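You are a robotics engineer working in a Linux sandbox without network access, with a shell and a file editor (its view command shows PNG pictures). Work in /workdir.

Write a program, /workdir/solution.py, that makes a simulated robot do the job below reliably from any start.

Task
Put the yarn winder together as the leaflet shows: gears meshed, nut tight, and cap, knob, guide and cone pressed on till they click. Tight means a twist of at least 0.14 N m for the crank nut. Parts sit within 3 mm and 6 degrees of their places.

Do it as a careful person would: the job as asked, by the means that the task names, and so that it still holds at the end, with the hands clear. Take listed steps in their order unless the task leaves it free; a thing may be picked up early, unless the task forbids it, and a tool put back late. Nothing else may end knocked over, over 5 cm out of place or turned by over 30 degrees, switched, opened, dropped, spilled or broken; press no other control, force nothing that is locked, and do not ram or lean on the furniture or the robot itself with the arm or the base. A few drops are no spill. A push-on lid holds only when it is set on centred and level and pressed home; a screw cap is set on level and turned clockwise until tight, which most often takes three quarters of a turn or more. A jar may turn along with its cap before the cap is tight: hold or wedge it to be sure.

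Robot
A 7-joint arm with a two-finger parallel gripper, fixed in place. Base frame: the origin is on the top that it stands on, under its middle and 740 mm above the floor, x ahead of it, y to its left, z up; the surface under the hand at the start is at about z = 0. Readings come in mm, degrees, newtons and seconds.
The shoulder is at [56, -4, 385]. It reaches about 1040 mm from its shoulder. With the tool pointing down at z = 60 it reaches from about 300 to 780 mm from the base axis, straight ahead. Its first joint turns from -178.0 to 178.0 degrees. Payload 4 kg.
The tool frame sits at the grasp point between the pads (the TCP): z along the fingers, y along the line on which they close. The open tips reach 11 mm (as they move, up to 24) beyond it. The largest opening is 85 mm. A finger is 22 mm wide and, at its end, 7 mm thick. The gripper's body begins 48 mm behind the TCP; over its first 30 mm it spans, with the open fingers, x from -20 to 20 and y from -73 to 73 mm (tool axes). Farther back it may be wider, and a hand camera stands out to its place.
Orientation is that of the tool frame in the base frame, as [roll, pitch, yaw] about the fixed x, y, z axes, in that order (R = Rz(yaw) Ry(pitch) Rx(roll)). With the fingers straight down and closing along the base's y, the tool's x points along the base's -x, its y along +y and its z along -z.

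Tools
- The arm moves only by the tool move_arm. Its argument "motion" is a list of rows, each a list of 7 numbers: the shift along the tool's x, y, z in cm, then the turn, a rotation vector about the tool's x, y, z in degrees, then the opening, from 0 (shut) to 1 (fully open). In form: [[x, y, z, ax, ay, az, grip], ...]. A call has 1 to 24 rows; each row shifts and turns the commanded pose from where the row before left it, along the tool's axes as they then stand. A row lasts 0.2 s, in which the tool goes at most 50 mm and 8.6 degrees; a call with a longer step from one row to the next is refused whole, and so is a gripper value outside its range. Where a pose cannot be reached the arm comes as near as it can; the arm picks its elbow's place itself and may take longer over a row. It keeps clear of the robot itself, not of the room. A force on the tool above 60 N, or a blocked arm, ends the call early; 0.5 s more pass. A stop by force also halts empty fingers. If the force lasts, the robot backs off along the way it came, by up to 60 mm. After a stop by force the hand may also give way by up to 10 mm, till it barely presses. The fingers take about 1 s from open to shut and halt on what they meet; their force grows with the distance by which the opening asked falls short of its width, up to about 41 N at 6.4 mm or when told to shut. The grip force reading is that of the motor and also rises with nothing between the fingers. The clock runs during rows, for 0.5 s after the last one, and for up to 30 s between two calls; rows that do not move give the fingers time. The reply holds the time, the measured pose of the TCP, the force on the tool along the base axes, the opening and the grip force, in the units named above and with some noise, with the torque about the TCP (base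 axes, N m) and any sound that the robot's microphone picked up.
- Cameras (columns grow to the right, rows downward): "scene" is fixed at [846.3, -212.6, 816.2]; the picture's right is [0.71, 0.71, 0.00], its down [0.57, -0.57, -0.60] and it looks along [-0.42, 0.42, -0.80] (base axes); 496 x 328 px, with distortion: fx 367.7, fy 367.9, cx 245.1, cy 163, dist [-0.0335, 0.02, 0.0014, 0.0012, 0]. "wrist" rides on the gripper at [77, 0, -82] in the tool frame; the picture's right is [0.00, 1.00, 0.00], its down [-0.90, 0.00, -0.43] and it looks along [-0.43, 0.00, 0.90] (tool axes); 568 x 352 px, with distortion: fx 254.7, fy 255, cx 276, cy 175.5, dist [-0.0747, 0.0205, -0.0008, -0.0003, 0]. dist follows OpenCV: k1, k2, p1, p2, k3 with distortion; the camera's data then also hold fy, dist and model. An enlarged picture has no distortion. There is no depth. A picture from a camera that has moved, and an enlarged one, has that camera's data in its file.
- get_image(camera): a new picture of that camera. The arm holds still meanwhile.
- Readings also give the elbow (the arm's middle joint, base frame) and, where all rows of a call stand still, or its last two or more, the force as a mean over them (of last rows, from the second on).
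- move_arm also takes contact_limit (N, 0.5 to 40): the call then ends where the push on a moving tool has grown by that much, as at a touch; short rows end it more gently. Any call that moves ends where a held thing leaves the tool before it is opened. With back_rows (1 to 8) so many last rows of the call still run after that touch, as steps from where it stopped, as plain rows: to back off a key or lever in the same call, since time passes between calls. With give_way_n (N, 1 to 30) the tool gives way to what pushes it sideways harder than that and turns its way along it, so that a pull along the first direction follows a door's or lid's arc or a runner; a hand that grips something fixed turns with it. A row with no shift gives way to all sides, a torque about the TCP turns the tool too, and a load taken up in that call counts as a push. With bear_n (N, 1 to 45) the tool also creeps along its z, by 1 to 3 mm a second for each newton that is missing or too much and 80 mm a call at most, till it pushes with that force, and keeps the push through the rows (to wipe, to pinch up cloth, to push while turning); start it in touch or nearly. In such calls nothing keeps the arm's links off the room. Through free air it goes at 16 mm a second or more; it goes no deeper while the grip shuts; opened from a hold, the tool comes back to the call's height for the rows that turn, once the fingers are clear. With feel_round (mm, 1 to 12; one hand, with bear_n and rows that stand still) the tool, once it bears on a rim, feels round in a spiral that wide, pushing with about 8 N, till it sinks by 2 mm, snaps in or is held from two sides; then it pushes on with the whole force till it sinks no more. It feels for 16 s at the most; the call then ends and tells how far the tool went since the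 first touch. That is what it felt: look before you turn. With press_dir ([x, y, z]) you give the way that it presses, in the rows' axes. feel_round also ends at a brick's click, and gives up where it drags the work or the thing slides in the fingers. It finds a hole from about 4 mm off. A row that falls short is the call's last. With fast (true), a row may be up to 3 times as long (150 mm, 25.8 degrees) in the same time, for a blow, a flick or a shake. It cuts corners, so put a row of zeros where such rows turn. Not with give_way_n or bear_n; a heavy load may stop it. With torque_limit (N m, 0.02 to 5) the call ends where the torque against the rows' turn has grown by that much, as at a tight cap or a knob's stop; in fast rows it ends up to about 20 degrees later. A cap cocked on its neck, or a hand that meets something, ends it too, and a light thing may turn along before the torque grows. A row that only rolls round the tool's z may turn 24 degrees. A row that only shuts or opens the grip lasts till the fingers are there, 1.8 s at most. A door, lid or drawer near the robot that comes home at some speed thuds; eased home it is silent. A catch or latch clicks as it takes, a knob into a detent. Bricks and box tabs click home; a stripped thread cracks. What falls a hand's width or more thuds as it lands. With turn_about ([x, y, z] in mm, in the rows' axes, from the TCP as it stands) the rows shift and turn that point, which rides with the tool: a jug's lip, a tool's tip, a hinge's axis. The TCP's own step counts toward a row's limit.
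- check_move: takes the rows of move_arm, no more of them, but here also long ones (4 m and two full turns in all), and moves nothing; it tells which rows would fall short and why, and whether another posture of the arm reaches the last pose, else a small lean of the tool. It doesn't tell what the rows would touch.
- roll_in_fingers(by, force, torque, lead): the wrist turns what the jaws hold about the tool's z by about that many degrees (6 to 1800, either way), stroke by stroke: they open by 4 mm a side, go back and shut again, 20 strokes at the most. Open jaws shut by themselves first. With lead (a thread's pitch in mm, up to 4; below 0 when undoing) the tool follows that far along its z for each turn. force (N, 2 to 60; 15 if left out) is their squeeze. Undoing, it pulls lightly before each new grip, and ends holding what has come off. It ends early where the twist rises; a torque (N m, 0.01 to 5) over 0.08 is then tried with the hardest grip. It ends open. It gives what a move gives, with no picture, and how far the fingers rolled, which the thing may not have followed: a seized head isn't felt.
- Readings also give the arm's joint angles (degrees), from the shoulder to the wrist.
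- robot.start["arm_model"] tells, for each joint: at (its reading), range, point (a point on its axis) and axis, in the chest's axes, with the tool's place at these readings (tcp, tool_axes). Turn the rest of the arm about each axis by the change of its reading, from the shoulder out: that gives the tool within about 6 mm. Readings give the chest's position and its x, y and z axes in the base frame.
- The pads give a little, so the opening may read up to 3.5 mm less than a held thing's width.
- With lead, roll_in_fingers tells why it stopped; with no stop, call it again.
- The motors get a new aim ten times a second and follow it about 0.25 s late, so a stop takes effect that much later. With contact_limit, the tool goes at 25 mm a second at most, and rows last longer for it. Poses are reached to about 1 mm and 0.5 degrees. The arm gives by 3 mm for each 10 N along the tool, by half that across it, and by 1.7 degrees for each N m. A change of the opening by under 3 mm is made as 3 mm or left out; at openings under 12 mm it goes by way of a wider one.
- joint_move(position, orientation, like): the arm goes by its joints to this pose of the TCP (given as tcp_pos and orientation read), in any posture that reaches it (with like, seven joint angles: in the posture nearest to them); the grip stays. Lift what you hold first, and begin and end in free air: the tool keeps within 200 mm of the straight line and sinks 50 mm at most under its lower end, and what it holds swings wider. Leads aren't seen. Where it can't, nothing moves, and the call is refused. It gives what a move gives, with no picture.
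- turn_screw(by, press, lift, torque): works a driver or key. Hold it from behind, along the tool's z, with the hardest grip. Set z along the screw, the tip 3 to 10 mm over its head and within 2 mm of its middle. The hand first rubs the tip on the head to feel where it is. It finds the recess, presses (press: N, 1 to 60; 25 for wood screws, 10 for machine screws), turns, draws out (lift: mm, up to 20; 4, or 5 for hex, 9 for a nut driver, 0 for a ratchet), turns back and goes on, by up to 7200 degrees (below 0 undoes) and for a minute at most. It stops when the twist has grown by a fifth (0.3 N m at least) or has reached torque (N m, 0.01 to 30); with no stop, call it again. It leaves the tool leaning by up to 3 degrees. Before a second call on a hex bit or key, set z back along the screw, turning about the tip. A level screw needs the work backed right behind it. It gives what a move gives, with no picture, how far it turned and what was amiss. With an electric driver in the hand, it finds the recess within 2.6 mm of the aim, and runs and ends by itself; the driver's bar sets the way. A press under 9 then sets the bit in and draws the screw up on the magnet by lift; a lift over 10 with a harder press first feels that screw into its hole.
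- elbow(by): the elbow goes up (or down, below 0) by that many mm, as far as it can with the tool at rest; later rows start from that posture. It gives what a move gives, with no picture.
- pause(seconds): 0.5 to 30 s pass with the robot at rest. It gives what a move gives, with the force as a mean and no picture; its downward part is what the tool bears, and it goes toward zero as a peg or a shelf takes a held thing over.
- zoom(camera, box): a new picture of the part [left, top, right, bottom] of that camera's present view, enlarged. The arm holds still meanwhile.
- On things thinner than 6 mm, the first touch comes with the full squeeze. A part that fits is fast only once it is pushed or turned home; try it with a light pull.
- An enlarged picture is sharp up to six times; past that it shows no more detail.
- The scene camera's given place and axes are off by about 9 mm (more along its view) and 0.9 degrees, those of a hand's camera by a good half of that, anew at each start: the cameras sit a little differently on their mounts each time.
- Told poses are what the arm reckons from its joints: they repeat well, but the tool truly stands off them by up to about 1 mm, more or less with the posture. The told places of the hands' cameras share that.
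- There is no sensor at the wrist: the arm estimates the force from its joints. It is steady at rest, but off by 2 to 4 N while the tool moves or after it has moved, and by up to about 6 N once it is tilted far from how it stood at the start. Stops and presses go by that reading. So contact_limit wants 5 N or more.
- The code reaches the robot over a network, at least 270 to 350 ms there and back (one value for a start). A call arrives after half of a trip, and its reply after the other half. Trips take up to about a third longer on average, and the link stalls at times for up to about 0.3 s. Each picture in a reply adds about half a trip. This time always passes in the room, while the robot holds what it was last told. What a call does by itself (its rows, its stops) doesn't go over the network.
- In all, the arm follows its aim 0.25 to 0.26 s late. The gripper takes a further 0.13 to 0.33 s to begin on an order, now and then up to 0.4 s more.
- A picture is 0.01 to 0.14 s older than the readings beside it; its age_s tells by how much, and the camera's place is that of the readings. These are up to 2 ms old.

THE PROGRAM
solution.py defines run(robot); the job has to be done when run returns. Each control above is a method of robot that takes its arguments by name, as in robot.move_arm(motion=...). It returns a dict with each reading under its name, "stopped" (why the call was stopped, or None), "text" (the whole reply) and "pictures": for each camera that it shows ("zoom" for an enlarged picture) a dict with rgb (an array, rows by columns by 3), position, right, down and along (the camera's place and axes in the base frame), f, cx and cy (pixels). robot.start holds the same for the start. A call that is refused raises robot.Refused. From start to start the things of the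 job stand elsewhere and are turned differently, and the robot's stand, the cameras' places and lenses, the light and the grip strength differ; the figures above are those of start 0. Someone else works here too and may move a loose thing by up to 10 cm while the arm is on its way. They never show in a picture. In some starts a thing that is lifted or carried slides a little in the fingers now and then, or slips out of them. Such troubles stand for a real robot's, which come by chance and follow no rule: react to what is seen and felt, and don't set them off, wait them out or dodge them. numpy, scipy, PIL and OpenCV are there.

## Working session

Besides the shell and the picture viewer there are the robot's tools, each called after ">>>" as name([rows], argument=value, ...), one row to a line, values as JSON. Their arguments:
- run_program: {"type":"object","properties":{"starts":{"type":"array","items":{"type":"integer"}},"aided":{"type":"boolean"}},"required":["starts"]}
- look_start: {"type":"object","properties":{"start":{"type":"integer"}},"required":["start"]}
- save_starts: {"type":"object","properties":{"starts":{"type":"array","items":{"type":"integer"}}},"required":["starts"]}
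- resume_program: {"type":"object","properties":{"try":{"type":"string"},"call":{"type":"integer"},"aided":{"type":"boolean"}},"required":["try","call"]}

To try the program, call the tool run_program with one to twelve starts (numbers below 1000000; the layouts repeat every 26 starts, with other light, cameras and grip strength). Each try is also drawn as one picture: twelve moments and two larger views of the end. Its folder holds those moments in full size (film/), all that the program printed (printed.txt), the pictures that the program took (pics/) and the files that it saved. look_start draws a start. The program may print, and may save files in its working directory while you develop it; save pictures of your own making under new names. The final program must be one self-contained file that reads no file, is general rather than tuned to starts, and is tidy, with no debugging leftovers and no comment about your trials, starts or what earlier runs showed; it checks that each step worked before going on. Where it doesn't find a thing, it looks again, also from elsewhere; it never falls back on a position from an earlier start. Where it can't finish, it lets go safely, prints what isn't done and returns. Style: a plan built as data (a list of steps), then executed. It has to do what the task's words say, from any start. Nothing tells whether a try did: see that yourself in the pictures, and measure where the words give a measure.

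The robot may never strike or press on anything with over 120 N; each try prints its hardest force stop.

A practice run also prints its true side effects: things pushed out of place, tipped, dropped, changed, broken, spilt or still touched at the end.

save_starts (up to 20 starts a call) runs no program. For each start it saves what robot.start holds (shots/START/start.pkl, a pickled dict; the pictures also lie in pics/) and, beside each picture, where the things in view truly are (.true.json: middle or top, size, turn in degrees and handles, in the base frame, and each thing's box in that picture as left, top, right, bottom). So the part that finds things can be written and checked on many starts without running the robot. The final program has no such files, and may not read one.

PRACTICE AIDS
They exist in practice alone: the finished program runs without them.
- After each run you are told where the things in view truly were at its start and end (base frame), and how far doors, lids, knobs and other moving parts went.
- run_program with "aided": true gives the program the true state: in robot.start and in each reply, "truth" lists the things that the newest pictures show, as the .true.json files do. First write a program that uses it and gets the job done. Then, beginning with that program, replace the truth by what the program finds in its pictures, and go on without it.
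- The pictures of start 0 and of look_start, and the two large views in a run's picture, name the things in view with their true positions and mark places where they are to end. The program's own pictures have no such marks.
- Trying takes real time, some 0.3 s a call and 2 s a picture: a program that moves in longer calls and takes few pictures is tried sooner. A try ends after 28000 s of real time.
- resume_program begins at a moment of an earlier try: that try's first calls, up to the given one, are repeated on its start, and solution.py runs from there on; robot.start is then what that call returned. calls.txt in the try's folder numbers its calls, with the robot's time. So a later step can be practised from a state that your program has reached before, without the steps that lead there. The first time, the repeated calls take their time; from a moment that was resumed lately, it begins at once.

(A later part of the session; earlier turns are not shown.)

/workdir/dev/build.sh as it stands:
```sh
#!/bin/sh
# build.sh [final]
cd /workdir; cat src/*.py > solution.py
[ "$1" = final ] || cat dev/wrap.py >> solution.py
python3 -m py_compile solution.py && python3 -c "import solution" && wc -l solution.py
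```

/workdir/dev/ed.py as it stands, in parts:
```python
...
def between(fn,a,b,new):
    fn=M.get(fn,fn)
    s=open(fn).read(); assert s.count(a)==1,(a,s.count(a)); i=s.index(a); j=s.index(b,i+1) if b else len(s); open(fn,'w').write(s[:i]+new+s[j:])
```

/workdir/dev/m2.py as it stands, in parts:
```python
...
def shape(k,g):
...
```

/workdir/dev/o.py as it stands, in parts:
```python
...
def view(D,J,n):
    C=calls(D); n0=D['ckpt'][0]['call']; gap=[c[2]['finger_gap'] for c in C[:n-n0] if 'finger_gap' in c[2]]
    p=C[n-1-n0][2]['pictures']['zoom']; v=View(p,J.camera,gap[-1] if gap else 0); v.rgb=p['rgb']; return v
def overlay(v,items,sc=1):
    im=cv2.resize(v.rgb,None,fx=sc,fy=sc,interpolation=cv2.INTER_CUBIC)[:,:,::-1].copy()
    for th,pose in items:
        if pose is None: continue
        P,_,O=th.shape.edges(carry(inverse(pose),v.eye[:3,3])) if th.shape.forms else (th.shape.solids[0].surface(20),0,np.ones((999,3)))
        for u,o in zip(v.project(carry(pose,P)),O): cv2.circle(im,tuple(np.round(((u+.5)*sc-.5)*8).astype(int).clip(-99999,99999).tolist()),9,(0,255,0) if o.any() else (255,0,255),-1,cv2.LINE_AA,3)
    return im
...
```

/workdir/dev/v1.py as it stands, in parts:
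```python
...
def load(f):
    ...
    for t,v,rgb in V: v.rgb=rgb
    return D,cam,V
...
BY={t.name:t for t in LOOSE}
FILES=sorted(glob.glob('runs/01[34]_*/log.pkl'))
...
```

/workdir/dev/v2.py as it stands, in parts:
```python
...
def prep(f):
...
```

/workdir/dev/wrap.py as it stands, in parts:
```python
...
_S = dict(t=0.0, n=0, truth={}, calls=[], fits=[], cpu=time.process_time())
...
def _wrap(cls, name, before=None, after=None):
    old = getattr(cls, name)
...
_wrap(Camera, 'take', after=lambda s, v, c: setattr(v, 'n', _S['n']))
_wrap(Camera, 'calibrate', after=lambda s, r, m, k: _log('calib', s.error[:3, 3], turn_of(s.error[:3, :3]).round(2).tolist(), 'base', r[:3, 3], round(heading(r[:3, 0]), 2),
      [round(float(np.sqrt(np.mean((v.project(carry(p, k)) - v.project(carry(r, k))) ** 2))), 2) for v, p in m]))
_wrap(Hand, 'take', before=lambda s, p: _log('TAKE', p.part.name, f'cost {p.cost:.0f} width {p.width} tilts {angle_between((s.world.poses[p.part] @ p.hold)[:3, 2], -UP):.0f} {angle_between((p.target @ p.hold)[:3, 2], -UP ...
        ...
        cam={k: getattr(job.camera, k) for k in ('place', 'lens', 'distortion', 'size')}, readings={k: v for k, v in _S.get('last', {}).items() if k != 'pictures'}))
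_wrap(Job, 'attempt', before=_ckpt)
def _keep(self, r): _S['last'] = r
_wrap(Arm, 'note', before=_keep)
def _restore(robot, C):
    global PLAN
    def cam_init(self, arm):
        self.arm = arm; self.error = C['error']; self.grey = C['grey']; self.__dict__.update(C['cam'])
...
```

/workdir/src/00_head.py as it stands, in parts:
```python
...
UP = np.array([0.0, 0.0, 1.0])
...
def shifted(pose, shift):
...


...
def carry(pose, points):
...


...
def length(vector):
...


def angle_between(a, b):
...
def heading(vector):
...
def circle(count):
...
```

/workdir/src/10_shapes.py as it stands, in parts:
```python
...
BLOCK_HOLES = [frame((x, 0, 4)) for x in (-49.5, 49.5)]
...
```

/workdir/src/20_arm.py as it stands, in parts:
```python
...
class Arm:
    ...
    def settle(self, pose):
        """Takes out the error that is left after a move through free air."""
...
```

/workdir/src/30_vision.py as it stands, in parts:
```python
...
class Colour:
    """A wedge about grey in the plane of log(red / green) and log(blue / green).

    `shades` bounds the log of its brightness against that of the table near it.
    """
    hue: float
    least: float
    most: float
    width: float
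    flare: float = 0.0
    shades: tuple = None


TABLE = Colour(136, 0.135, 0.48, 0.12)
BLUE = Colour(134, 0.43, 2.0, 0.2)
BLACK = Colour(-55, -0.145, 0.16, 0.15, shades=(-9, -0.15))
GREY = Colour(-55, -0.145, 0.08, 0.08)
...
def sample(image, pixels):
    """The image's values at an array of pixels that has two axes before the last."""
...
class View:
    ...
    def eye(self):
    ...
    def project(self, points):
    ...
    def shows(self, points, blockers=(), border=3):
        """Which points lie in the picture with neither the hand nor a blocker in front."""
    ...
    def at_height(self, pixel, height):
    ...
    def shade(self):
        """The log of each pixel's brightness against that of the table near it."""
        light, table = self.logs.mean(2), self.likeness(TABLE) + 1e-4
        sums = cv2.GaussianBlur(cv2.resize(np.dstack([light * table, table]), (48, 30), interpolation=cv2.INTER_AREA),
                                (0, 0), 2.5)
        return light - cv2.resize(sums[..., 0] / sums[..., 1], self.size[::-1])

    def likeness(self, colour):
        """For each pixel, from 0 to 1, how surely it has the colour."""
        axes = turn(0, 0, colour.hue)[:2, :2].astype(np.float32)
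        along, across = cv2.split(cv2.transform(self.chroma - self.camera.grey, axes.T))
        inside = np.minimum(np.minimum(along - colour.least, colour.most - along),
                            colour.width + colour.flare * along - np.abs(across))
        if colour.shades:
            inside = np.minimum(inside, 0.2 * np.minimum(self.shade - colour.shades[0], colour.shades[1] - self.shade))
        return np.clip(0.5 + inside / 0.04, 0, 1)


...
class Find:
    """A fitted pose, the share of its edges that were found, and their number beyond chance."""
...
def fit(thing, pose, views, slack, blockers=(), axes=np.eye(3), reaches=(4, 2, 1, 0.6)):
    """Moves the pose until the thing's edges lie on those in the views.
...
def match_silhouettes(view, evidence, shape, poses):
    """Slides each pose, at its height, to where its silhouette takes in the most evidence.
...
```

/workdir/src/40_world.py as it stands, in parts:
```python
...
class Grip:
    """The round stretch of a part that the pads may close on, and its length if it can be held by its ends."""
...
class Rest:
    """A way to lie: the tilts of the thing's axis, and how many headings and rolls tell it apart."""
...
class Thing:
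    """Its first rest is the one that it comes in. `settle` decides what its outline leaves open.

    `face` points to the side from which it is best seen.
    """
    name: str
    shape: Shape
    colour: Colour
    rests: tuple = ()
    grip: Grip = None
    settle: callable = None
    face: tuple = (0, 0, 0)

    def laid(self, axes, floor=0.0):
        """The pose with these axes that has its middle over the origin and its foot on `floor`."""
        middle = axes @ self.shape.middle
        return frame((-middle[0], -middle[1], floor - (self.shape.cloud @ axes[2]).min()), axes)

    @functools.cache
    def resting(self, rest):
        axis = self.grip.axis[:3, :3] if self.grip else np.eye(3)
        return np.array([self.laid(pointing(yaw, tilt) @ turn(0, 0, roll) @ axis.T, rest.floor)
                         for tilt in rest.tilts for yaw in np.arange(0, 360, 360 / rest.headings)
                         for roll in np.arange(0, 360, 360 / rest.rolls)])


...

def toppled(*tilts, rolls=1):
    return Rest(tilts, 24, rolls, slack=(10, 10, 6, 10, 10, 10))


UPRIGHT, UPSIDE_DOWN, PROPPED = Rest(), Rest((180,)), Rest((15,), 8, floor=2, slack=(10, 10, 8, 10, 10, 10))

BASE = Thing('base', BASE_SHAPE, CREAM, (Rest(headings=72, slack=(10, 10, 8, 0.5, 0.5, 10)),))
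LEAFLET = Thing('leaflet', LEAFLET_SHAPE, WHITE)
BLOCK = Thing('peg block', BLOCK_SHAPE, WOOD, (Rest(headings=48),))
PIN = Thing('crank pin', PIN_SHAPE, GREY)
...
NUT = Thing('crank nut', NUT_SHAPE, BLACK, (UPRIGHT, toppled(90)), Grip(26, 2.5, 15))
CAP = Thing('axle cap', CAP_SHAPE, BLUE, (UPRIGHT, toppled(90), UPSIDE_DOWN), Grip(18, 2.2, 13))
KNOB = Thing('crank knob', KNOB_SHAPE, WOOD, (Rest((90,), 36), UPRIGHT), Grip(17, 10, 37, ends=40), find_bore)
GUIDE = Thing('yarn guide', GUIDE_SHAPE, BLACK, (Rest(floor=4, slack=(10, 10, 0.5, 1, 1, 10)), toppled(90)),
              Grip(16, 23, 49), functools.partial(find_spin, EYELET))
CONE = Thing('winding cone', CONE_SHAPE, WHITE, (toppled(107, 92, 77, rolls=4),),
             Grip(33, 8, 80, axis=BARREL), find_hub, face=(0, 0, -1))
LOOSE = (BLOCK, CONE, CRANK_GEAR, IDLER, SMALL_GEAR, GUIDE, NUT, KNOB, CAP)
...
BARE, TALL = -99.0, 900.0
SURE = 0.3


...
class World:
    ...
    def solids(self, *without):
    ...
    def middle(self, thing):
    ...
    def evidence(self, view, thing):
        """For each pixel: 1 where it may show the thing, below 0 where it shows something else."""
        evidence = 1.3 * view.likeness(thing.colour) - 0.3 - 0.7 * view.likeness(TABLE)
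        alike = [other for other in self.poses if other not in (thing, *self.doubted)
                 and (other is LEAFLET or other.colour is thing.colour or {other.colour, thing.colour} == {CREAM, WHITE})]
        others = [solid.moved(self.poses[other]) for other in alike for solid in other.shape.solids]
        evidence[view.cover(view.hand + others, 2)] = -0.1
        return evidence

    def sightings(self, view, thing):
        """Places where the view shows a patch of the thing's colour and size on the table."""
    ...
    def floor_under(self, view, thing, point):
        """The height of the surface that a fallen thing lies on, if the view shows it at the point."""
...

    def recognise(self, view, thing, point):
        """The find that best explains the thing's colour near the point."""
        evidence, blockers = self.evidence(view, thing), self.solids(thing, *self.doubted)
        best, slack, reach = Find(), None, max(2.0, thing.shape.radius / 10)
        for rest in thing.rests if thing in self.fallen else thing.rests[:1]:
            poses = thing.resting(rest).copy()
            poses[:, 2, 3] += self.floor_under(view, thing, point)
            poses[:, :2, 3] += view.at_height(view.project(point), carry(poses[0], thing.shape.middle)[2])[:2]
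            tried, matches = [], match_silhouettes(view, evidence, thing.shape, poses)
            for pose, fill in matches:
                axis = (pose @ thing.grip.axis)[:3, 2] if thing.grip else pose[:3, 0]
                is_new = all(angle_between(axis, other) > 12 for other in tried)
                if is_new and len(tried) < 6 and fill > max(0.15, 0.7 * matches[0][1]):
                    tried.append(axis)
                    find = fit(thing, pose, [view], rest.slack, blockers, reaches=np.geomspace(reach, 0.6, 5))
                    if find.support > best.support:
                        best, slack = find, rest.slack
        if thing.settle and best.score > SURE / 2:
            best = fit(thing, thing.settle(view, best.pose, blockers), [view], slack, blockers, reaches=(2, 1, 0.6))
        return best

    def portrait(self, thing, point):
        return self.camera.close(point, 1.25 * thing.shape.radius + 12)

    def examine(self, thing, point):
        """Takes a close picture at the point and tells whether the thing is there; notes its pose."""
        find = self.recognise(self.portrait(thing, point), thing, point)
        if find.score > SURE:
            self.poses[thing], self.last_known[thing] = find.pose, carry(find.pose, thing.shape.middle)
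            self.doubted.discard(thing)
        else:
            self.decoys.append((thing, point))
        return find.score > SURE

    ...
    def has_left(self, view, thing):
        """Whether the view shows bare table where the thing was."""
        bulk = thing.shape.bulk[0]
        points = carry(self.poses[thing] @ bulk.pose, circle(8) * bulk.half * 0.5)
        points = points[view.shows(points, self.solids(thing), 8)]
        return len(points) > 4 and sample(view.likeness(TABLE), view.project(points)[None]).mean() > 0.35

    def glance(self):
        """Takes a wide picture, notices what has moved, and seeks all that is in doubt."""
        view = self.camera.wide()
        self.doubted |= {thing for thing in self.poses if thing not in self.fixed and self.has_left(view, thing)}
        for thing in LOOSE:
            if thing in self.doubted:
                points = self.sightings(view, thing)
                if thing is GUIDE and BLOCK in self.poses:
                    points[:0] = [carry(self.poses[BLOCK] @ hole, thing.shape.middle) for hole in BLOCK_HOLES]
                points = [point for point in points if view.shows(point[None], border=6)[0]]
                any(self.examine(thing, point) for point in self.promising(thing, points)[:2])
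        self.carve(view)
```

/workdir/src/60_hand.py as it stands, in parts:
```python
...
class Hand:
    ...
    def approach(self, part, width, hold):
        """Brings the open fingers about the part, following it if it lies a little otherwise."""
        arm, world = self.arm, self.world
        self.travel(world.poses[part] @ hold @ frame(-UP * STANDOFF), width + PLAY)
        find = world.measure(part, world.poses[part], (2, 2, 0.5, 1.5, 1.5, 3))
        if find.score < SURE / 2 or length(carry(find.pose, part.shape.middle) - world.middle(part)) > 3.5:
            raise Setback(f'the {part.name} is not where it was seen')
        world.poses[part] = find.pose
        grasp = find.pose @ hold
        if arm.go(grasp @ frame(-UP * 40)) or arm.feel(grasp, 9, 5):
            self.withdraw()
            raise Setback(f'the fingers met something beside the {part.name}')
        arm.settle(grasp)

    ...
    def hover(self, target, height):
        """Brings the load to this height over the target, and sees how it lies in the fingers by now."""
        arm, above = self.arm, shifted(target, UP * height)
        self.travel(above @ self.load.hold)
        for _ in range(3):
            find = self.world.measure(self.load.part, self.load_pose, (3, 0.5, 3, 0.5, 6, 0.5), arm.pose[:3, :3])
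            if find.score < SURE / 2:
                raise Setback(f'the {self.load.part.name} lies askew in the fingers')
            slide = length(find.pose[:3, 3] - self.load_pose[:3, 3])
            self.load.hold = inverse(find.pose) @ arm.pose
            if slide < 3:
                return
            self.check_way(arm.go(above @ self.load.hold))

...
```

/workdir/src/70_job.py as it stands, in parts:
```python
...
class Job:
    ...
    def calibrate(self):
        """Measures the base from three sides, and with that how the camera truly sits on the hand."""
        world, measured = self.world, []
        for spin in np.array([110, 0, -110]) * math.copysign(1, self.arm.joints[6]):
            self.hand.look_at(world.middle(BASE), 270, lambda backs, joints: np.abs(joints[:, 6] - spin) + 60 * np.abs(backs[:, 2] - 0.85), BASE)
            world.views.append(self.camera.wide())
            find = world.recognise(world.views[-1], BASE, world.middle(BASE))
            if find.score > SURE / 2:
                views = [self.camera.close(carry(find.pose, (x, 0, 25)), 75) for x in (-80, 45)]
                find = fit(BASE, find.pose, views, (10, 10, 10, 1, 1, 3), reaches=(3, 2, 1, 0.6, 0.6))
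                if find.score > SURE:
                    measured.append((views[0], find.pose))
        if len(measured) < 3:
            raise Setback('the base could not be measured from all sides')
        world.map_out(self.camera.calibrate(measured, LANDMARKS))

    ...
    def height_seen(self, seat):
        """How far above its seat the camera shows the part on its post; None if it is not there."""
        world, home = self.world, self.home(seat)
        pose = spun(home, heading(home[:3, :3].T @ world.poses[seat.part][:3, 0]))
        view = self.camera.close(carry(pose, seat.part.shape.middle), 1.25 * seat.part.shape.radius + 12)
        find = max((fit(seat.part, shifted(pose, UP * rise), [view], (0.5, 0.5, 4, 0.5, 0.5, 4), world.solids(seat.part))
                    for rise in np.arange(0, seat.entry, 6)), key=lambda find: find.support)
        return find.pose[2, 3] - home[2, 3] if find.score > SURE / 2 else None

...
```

View /workdir/out/a.png

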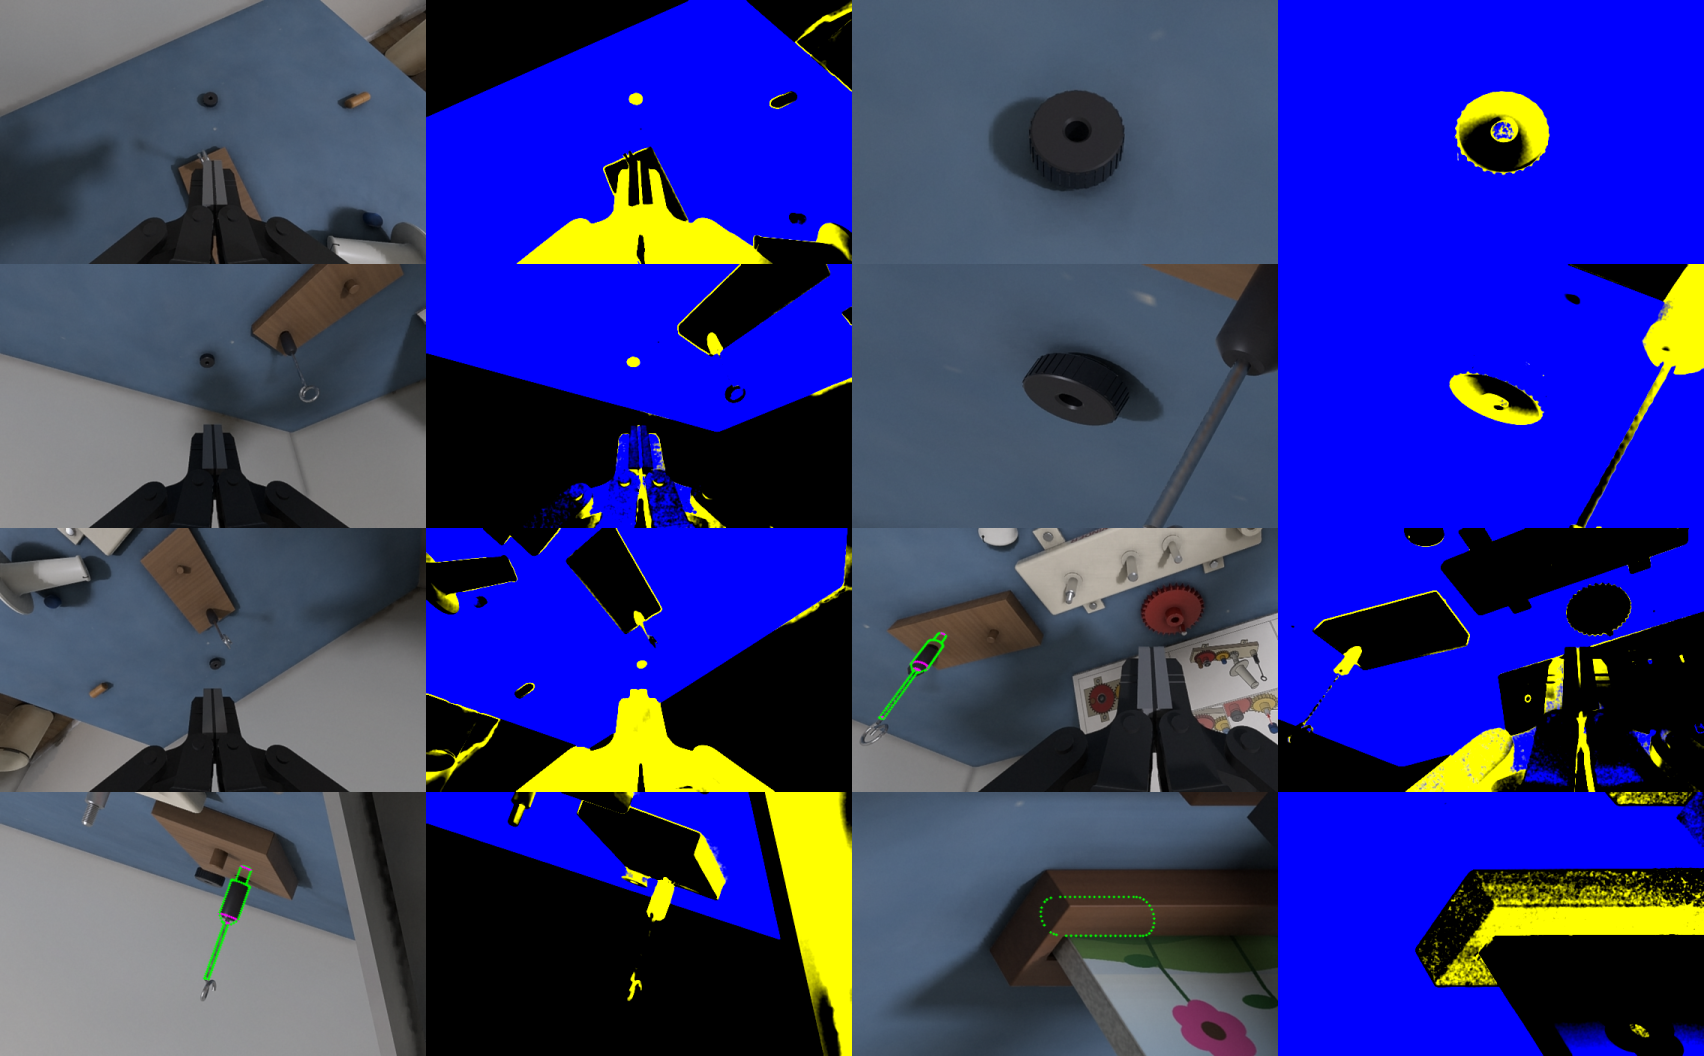

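```bash
cd /workdir && cat > /tmp/e.py <<'EOF'
import sys; sys.path.insert(0,'dev'); from ed import *
sub('V','''    `shades` bounds the log of its brightness against that of the table near it.
''','''    `shades` bounds the log of its brightness against that of the table near it; with `gloss`,
    its dark faces may mirror the table's blue.
''')
sub('V','''    shades: tuple = None
''','''    shades: tuple = None
    gloss: float = 0.0
''')
sub('V','shades=(-9, -0.15))','shades=(-9, -0.15), gloss=0.4)')
sub('V','(0, 0), 2.5)','(0, 0), self.focal / 100)')
sub('V','''        inside = np.minimum(np.minimum(along - colour.least, colour.most - along),
''','''        least = colour.least + (colour.gloss * np.clip(self.shade + 0.5, -0.6, 0) if colour.gloss else 0)
        inside = np.minimum(np.minimum(along - least, colour.most - along),
''')
sub('W','''        evidence = 1.3 * view.likeness(thing.colour) - 0.3 - 0.7 * view.likeness(TABLE)
''','''        like = view.likeness(thing.colour)
        evidence = like - (1 - like) * (0.3 + 0.7 * view.likeness(TABLE))
''')
EOF
python3 /tmp/e.py
cat > dev/s1.py <<'EOF'
# sightings rank of each true part in the survey wides + recognition of stored zooms
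import sys; sys.path.insert(0,'dev')
from v2 import *
names=sys.argv[1:] or [t.name for t in LOOSE if t is not BLOCK]
for f in FILES:
    D,cam,V,W,wides=prep(f); out=[]
    for n in names:
        th=BY[n]; tr=D['truth'].get(n)
        if not tr: out.append(n.split()[-1][:4]+':?'); continue
        r=[]
        for v in wides:
            S=W.sightings(v,th); k=[i for i,p in enumerate(S) if length((p-tr['centre'])[:2])<th.shape.radius+15]
            r.append(f'{k[0]}' if k else '-' if v.shows(np.array([tr['centre']]))[0] else '.')
        z=[W.recognise(v,th,np.array(tr['centre'])+(3,-3,0)) for t,v,_ in V if t==n]
        out.append(n.split()[0 if 'gear' in n else -1][:4]+':'+''.join(r)+(f' {z[0].score:.2f}' if z else ' ....'))
    print(f[14:16],'  '.join(out),flush=True)
EOF
OMP_NUM_THREADS=1 python3 dev/s1.py
```

```text
52 cone:00. 0.58  cran:00. 0.54  idle:... ....  smal:01. 0.50  guid:11. 0.54  nut:00. 0.57  knob:00. 0.87  cap:00. 0.79
53 cone:112 0.52  cran:.00 0.54  idle:.00 0.53  smal:000 0.58  guid:462 0.61  nut:0.0 ....  knob:000 0.69  cap:--- 0.00
54 cone:10. 0.61  cran:00. 0.35  idle:0.. 0.32  smal:0.. 0.33  guid:00. 0.46  nut:.1. 0.34  knob:.0. 0.81  cap:00. 0.80
55 cone:012 0.62  cran:.00 0.49  idle:.00 0.50  smal:.00 0.46  guid:.31 0.57  nut:.00 0.56  knob:0.0 0.92  cap:.00 0.70
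56 cone:.01 0.59  cran:.00 0.52  idle:.00 0.44  smal:..0 0.43  guid:.1. 0.38  nut:.00 0.54  knob:.0. 0.89  cap:.00 0.89
57 cone:11. 0.73  cran:0.. ....  idle:0.. 0.52  smal:00. 0.55  guid:11. 0.45  nut:00. 0.59  knob:00. 0.95  cap:00. 0.80
58 cone:12. 0.59  cran:00. 0.52  idle:0.. 0.51  smal:00. 0.50  guid:21. 0.46  nut:00. 0.50  knob:00. 0.81  cap:00. 0.87
59 cone:11. 0.63  cran:000 0.52  idle:0.0 ....  smal:002 0.57  guid:16.. 0.29  nut:200 0.25  knob:01. 0.75  cap:000 0.70
60 cone:01. 0.57  cran:00. 0.58  idle:0.. 0.49  smal:3.. ....  guid:11. 0.43  nut:00. 0.57  knob:00. 0.94  cap:00. 0.82
61 cone:011 0.63  cran:000 0.49  idle:.00 0.54  smal:.00 0.61  guid:..1 0.58  nut:.00 0.59  knob:.00 0.81  cap:-00 0.72
62 cone:11. 0.61  cran:00. 0.56  idle:0.. 0.56  smal:00. 0.59  guid:41. 0.44  nut:00. 0.55  knob:00. 0.79  cap:00. 0.66
63 cone:10. 0.62  cran:0.. 0.48  idle:0.. 0.49  smal:01. 0.47  guid:13. 0.37  nut:01. 0.54  knob:00. 0.84  cap:00. 0.22
65 cone:10. 0.64  cran:000 0.57  idle:00. 0.50  smal:00. 0.52  guid:31. 0.61  nut:-0. 0.47  knob:00. 0.94  cap:00. 0.87
66 cone:10. 0.65  cran:0.. 0.46  idle:00. 0.42  smal:0.. 0.46  guid:31. 0.42  nut:00. 0.50  knob:00. 0.57  cap:0.. 0.77
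67 cone:10. 0.54  cran:00. 0.60  idle:0.. 0.54  smal:0.. 0.56  guid:.1. 0.40  nut:00. 0.56  knob:00. 0.93  cap:00. 0.68
68 cone:200 0.50  cran:0.. 0.45  idle:0.. 0.45  smal:0.. 0.50  guid:12. 0.34  nut:00. 0.22  knob:00. 0.62  cap:00. 0.68
69 cone:110 0.69  cran:000 0.51  idle:000 0.51  smal:00. 0.46  guid:8.1 0.49  nut:000 0.47  knob:000 0.71  cap:.00 0.80
70 cone:10. 0.44  cran:00. 0.50  idle:00. 0.48  smal:0.. 0.30  guid:.1. 0.31  nut:01. 0.55  knob:00. 0.72  cap:00. 0.69
71 cone:11. 0.65  cran:00. 0.55  idle:0.. ....  smal:02. 0.47  guid:.1. 0.33  nut:00. 0.59  knob:00. 0.91  cap:00. 0.74
73 cone:10. 0.56  cran:00. 0.39  idle:00. 0.43  smal:00. 0.46  guid:.24 0.48  nut:000 0.51  knob:00. 0.61  cap:000 0.77
74 cone:11. 0.58  cran:00. 0.53  idle:0.. 0.50  smal:00. 0.50  guid:.1. 0.40  nut:00. 0.52  knob:00. 0.74  cap:000 0.74
75 cone:11. 0.65  cran:000 0.62  idle:00. 0.52  smal:005 0.59  guid:11. 0.63  nut:00. 0.52  knob:01. 0.77  cap:00. 0.71
76 cone:1.. 0.58  cran:0.. ....  idle:0.. 0.47  smal:00. 0.50  guid:1.. 0.49  nut:0.. 0.32  knob:0.. 0.91  cap:0.. 0.84
77 cone:12. 0.58  cran:00. 0.54  idle:0.. 0.53  smal:00. 0.44  guid:11. 0.30  nut:00. 0.57  knob:.0. 0.91  cap:00. 0.81
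```

```bash
cd /workdir && cat > /tmp/a.py <<'EOF'
import sys; sys.path.insert(0,'dev')
from v2 import *
ims=[]
for k,n in ((53,'axle cap'),(63,'axle cap'),(59,'crank nut'),(68,'crank nut'),(54,'crank nut'),(76,'crank nut'),(59,'yarn guide'),(77,'yarn guide'),(70,'small gear'),(54,'idler gear')):
    f=[f for f in FILES if f[14:16]==str(k)][0]; D,cam,V,W,wides=prep(f); th=BY[n]; v=[v for t,v,_ in V if t==n][0]
    F=W.recognise(v,th,np.array(D['truth'][n]['centre'])+(3,-3,0)); l=v.likeness(th.colour); t=v.likeness(TABLE)
    ims+=[i[:,108:460] for i in (overlay(v,[(th,F.pose)]),np.uint8(np.dstack([t,l,l])*255))]
mont([cv2.resize(i,(280,280),interpolation=cv2.INTER_AREA) for i in ims],4,'out/a.png')
EOF
OMP_NUM_THREADS=1 python3 /tmp/a.py
```

```text
(no output)
```

View /workdir/out/a.png

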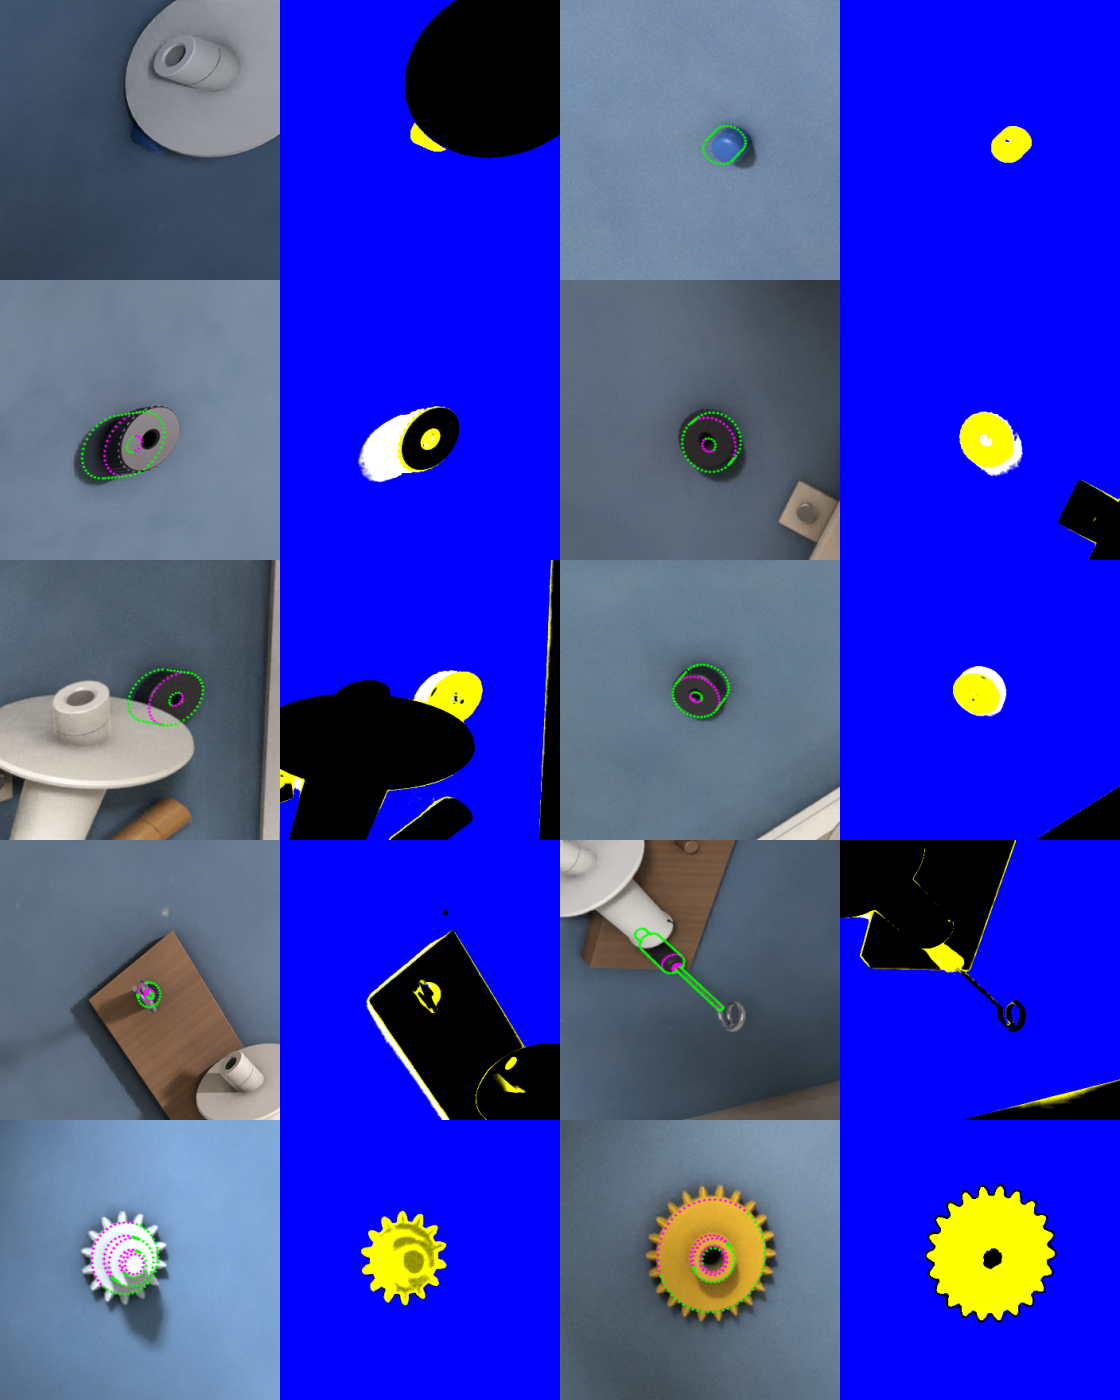

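```bash
cd /workdir && cat > /tmp/e.py <<'EOF'
import sys; sys.path.insert(0,'dev'); from ed import *
between('W','    def recognise(self','    def portrait','''    def guesses(self, view, thing, point):
        """Poses, each with its slack, that may explain the thing's colour near the point."""
        if thing in self.poses and length(self.middle(thing) - point) < 25:
            yield self.poses[thing], (3, 3, 0.5, 1, 1, 3) if self.poses[thing][2, 2] > 0.99 else TOPPLED_SLACK
        if thing is GUIDE and BLOCK in self.poses:
            yield from ((self.poses[BLOCK] @ hole, thing.rests[0].slack) for hole in BLOCK_HOLES)
        evidence = self.evidence(view, thing)
        for rest in thing.rests if thing in self.fallen else thing.rests[:1]:
            poses = thing.resting(rest).copy()
            poses[:, 2, 3] += self.floor_under(view, thing, point)
            poses[:, :2, 3] += view.at_height(view.project(point), carry(poses[0], thing.shape.middle)[2])[:2]
            tried, matches = [], match_silhouettes(view, evidence, thing.shape, poses)
            for pose, fill in matches:
                axis = (pose @ thing.grip.axis)[:3, 2] if thing.grip else pose[:3, 0]
                is_new = all(angle_between(axis, other) > 12 for other in tried)
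                if is_new and len(tried) < 6 and fill > max(0.1, 0.7 * matches[0][1]):
                    tried.append(axis)
                    yield pose, rest.slack

    def recognise(self, view, thing, point):
        """The find that best explains what the view shows near the point."""
        blockers = self.solids(thing, *self.doubted)

        def best_fit(guesses):
            reaches = np.geomspace(max(2.0, thing.shape.radius / 10), 0.6, 5)
            return max(((fit(thing, pose, [view], slack, blockers, reaches=reaches), slack) for pose, slack in guesses),
                       key=lambda pair: pair[0].support, default=(Find(), None))

        best, slack = best_fit(self.guesses(view, thing, point))
        if 0 < best.score < thing.sure + 0.15 and thing.shape.radius < 45:
            best, _ = best_fit((shifted(best.pose, step), slack) for step in [0 * UP, *circle(6) * 3.5, *circle(9) * 7.5])
        if thing.settle and best.score > thing.sure / 2:
            best = fit(thing, thing.settle(view, best.pose, blockers), [view], slack, blockers, reaches=(2, 1, 0.6))
        return best

''')
sub('W','''    face: tuple = (0, 0, 0)
''','''    face: tuple = (0, 0, 0)
    sure: float = 0.3
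''')
sub('W','''    `face` points to the side from which it is best seen.
''','''    `face` points to the side from which it is best seen; a fit has to score `sure` to count.
''')
sub('W','''def toppled(*tilts, rolls=1):
    return Rest(tilts, 24, rolls, slack=(10, 10, 6, 10, 10, 10))


UPRIGHT, UPSIDE_DOWN, PROPPED = Rest(), Rest((180,)), Rest((15,), 8, floor=2, slack=(10, 10, 8, 10, 10, 10))
''','''def toppled(*tilts, rolls=1):
    return Rest(tilts, 24, rolls, slack=TOPPLED_SLACK)


TOPPLED_SLACK = (10, 10, 6, 10, 10, 10)
UPRIGHT, UPSIDE_DOWN, PROPPED = Rest(), Rest((180,)), Rest((15,), 8, floor=2, slack=TOPPLED_SLACK)
''')
sub('W','Grip(18, 2.2, 13))','Grip(18, 2.2, 13), sure=0.4)')
sub('W','ends=40), find_bore)','ends=40), find_bore, sure=0.45)')
sub('W','face=(0, 0, -1))','face=(0, 0, -1), sure=0.38)')
sub('W','(Rest(headings=48),))','(Rest(headings=48),), sure=0.45)')
sub('W','SURE = 0.3\n','')
sub('W','if find.score > SURE:','if find.score > thing.sure:')
sub('W','return find.score > SURE','return find.score > thing.sure')
sub('N','find.score < SURE / 2 or','find.score < part.sure / 2 or')
sub('N','if find.score < SURE / 2:','if find.score < self.load.part.sure / 2:')
sub('J','if find.score > SURE / 2:','if find.score > BASE.sure / 2:')
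sub('J','if find.score > SURE:','if find.score > BASE.sure:')
sub('J','if find.score > SURE / 2 else','if find.score > seat.part.sure / 2 else')
sub('W','''                points = [point for point in points if view.shows(point[None], border=6)[0]]
''','''                points = [point for point in points if view.shows(point[None], border=12)[0]
                          and angle_between(view.eye[:3, 3] - point, UP) < 55]
''')
sub('W','''        return len(points) > 4 and sample(view.likeness(TABLE), view.project(points)[None]).mean() > 0.35''','''        bare = view.likeness(TABLE) - view.likeness(thing.colour)
        return len(points) > 4 and np.median(sample(bare, view.project(points)[None])) > 0.5''')
sub('D',"_wrap(Job, 'attempt', before=_ckpt)","""_wrap(Job, 'attempt', before=_ckpt)
_LIMIT = 1100
def _guard(self, control, **k):
    if _S['t'] - _S.setdefault('t_step', 0) > 330 or _S['t'] > _LIMIT: raise RuntimeError('dev time limit')
_wrap(Arm, 'call', before=_guard)
_wrap(Job, 'attempt', before=lambda s, st: _S.update(t_step=_S['t'] or _S['start'].get('time_s', 0)))""")
sub('D',"'calib', s.error","'calib', s.error")
sub('D',"""'base', r[:3, 3], round(heading(r[:3, 0]), 2),
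      [round(float(np.sqrt(np.mean((v.project(carry(p, k)) - v.project(carry(r, k))) ** 2))), 2) for v, p in m]))""","""'base', r[:3, 3], round(heading(r[:3, 0]), 2)))""")
EOF
python3 /tmp/e.py; OMP_NUM_THREADS=1 python3 dev/s1.py 'crank nut' 'axle cap' 'small gear' | awk '{printf "%s | ", $0} NR%3==0{print ""}'; dev/build.sh
```

```text
52 nut:00. 0.57  cap:00. 0.79  smal:01. 0.50 | 53 nut:0.0 ....  cap:--- 0.00  smal:000 0.58 | 54 nut:.1. 0.35  cap:00. 0.80  smal:0.. 0.33 | 
55 nut:.00 0.56  cap:.00 0.70  smal:.00 0.46 | 56 nut:.00 0.54  cap:.00 0.89  smal:..0 0.43 | 57 nut:00. 0.59  cap:00. 0.80  smal:00. 0.55 | 
58 nut:00. 0.50  cap:00. 0.87  smal:00. 0.50 | 59 nut:200 0.38  cap:000 0.70  smal:002 0.57 | 60 nut:00. 0.57  cap:00. 0.82  smal:3.. .... | 
61 nut:.00 0.59  cap:-00 0.72  smal:.00 0.61 | 62 nut:00. 0.55  cap:00. 0.66  smal:00. 0.59 | 63 nut:01. 0.54  cap:00. 0.70  smal:01. 0.47 | 
65 nut:-0. 0.47  cap:00. 0.87  smal:00. 0.52 | 66 nut:00. 0.50  cap:0.. 0.77  smal:0.. 0.46 | 67 nut:00. 0.56  cap:00. 0.68  smal:0.. 0.56 | 
68 nut:00. 0.48  cap:00. 0.68  smal:0.. 0.50 | 69 nut:000 0.47  cap:.00 0.80  smal:00. 0.46 | 70 nut:01. 0.55  cap:00. 0.69  smal:0.. 0.30 | 
71 nut:00. 0.59  cap:00. 0.74  smal:02. 0.47 | 73 nut:000 0.51  cap:000 0.77  smal:00. 0.46 | 74 nut:00. 0.52  cap:000 0.74  smal:00. 0.50 | 
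75 nut:00. 0.52  cap:00. 0.71  smal:005 0.59 | 76 nut:0.. 0.53  cap:0.. 0.84  smal:00. 0.50 | 77 nut:00. 0.57  cap:00. 0.81  smal:00. 0.45 | 
1833 solution.py
```

>>> run_program(starts=[1], aided=true)

```text
start 1: the program ran to its end; ended at 608 s after 214 calls; force stops 0; side effects: none; picture: runs/018_start1/film.png
truly, at the start (base frame, mm): small gear middle [408.0, 135.0, 27.0], turned -89.0 degrees; idler gear middle [320.0, 216.0, 12.0], turned -25.0 degrees; crank gear middle [504.0, 344.0, 13.0], turned 101.0 degrees; crank nut middle [911.0, 195.0, 8.0], turned -126.0 degrees; crank knob middle [776.0, -31.0, 9.0], turned 85.0 degrees; yarn guide middle [801.0, 264.0, 69.0], turned -6.0 degrees; winding cone middle [604.0, 126.0, 38.0], turned -49.0 degrees; peg block middle [752.0, 269.0, 17.0], turned -6.0 degrees; leaflet middle [480.0, 507.0, 133.0], turned 0.0 degrees
truly, at the end (base frame, mm): small gear middle [480.0, 245.0, 45.0], turned -3.0 degrees; idler gear middle [525.0, 245.0, 30.0], turned -91.0 degrees; crank gear middle [594.0, 245.0, 31.0], turned -8.0 degrees; crank nut middle [593.0, 245.0, 51.0], turned 63.0 degrees; yarn guide middle [801.0, 264.0, 69.0], turned -6.0 degrees; winding cone middle [604.0, 126.0, 38.0], turned -49.0 degrees; peg block middle [752.0, 269.0, 17.0], turned -6.0 degrees; leaflet middle [480.0, 507.0, 133.0], turned 0.0 degrees
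.4 133.6] tilt 0 F [-0.9 -0.8  1.4] g 34.7  ['stops so far: 10']
[ 549.3 #208] measure crank nut s=0.59 sup=31 at [593.1 247.3  56.3] tilt 0.5 err [0.1 2.3 3.3] ttilt 0 moved [-0.14, 0.82, -0.12] [0.3 0.2 0. ]
[ 551.1 #209]     move_ 2  [593.6 247.2 118.5] tilt 1 F [-0.7 -0.6  1.6] g 34.7  ['stops so far: 10']
[ 553.6 #210]     move_ 8 {'contact_limit': 9} [593.7 246.4  78.2] tilt 0 F [ 2.1 -1.3  1.9] g 34.7  ['stops so far: 10']
[ 554.8 #211]     move_ 2  [593.7 246.4  78.5] tilt 0 F [ 1.9 -1.5  1.9] g 34.7  ['stops so far: 10']
[ 556.0 #212]     move_ 2  [593.  247.5  78.6] tilt 1 F [ 0.5 -1.3  1. ] g 34.7  ['stops so far: 10']
[ 607.8 #213]     roll_ 0 {'by': 720, 'force': 30, 'torque': 0.2, 'lead': 1.0} [592.6 244.5  77.9] tilt 1 F [-0.9 -1.8  1. ] g 38.8  ['stops so far: 10', 'fingers rolled: 720.0', 'strokes: 5']
Traceback (most recent call last):
  File "solution.py", line 1830, in run
    try: _run(robot)
         ~~~~^^^^^^^
  File "solution.py", line 1730, in run
    if not job.attempt(step):
           ~~~~~~~~~~~^^^^^^
  File "solution.py", line 1747, in new
    r = old(self, *a, **k)
  File "solution.py", line 1747, in new
    r = old(self, *a, **k)
  File "solution.py", line 1747, in new
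    r = old(self, *a, **k)
  File "solution.py", line 1687, in attempt
    step.action(self, *step.arguments)
    ~~~~~~~~~~~^^^^^^^^^^^^^^^^^^^^^^^
  File "solution.py", line 1667, in tighten
    arm.settle(shifted(upright, UP * (arm.pose[2, 3] - upright[2, 3])))
    ~~~~~~~~~~^^^^^^^^^^^^^^^^^^^^^^^^^^^^^^^^^^^^^^^^^^^^^^^^^^^^^^^^^
  File "solution.py", line 433, in settle
    self.go(pose)
    ~~~~~~~^^^^^^
  File "solution.py", line 427, in go
    return self.follow([between for a, b in zip([self.pose, *poses], poses) for between in line(a, b, 30.0)])
           ~~~~~~~~~~~^^^^^^^^^^^^^^^^^^^^^^^^^^^^^^^^^^^^^^^^^^^^^^^^^^^^^^^^^^^^^^^^^^^^^^^^^^^^^^^^^^^^^^^
  File "solution.py", line 421, in follow
    if self.call('move_arm', motion=part.tolist(), **options)['stopped']:
       ~~~~~~~~~^^^^^^^^^^^^^^^^^^^^^^^^^^^^^^^^^^^^^^^^^^^^^
  File "solution.py", line 1746, in new
    if before: before(self, *a, **k)
               ~~~~~~^^^^^^^^^^^^^^^
  File "solution.py", line 1799, in _guard
    if _S['t'] - _S.setdefault('t_step', 0) > 330 or _S['t'] > _LIMIT: raise RuntimeError('dev time limit')
                                                                       ^^^^^^^^^^^^^^^^^^^^^^^^^^^^^^^^^^^^
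RuntimeError: dev time limit

[ 607.8 #213] END cpu 27
```

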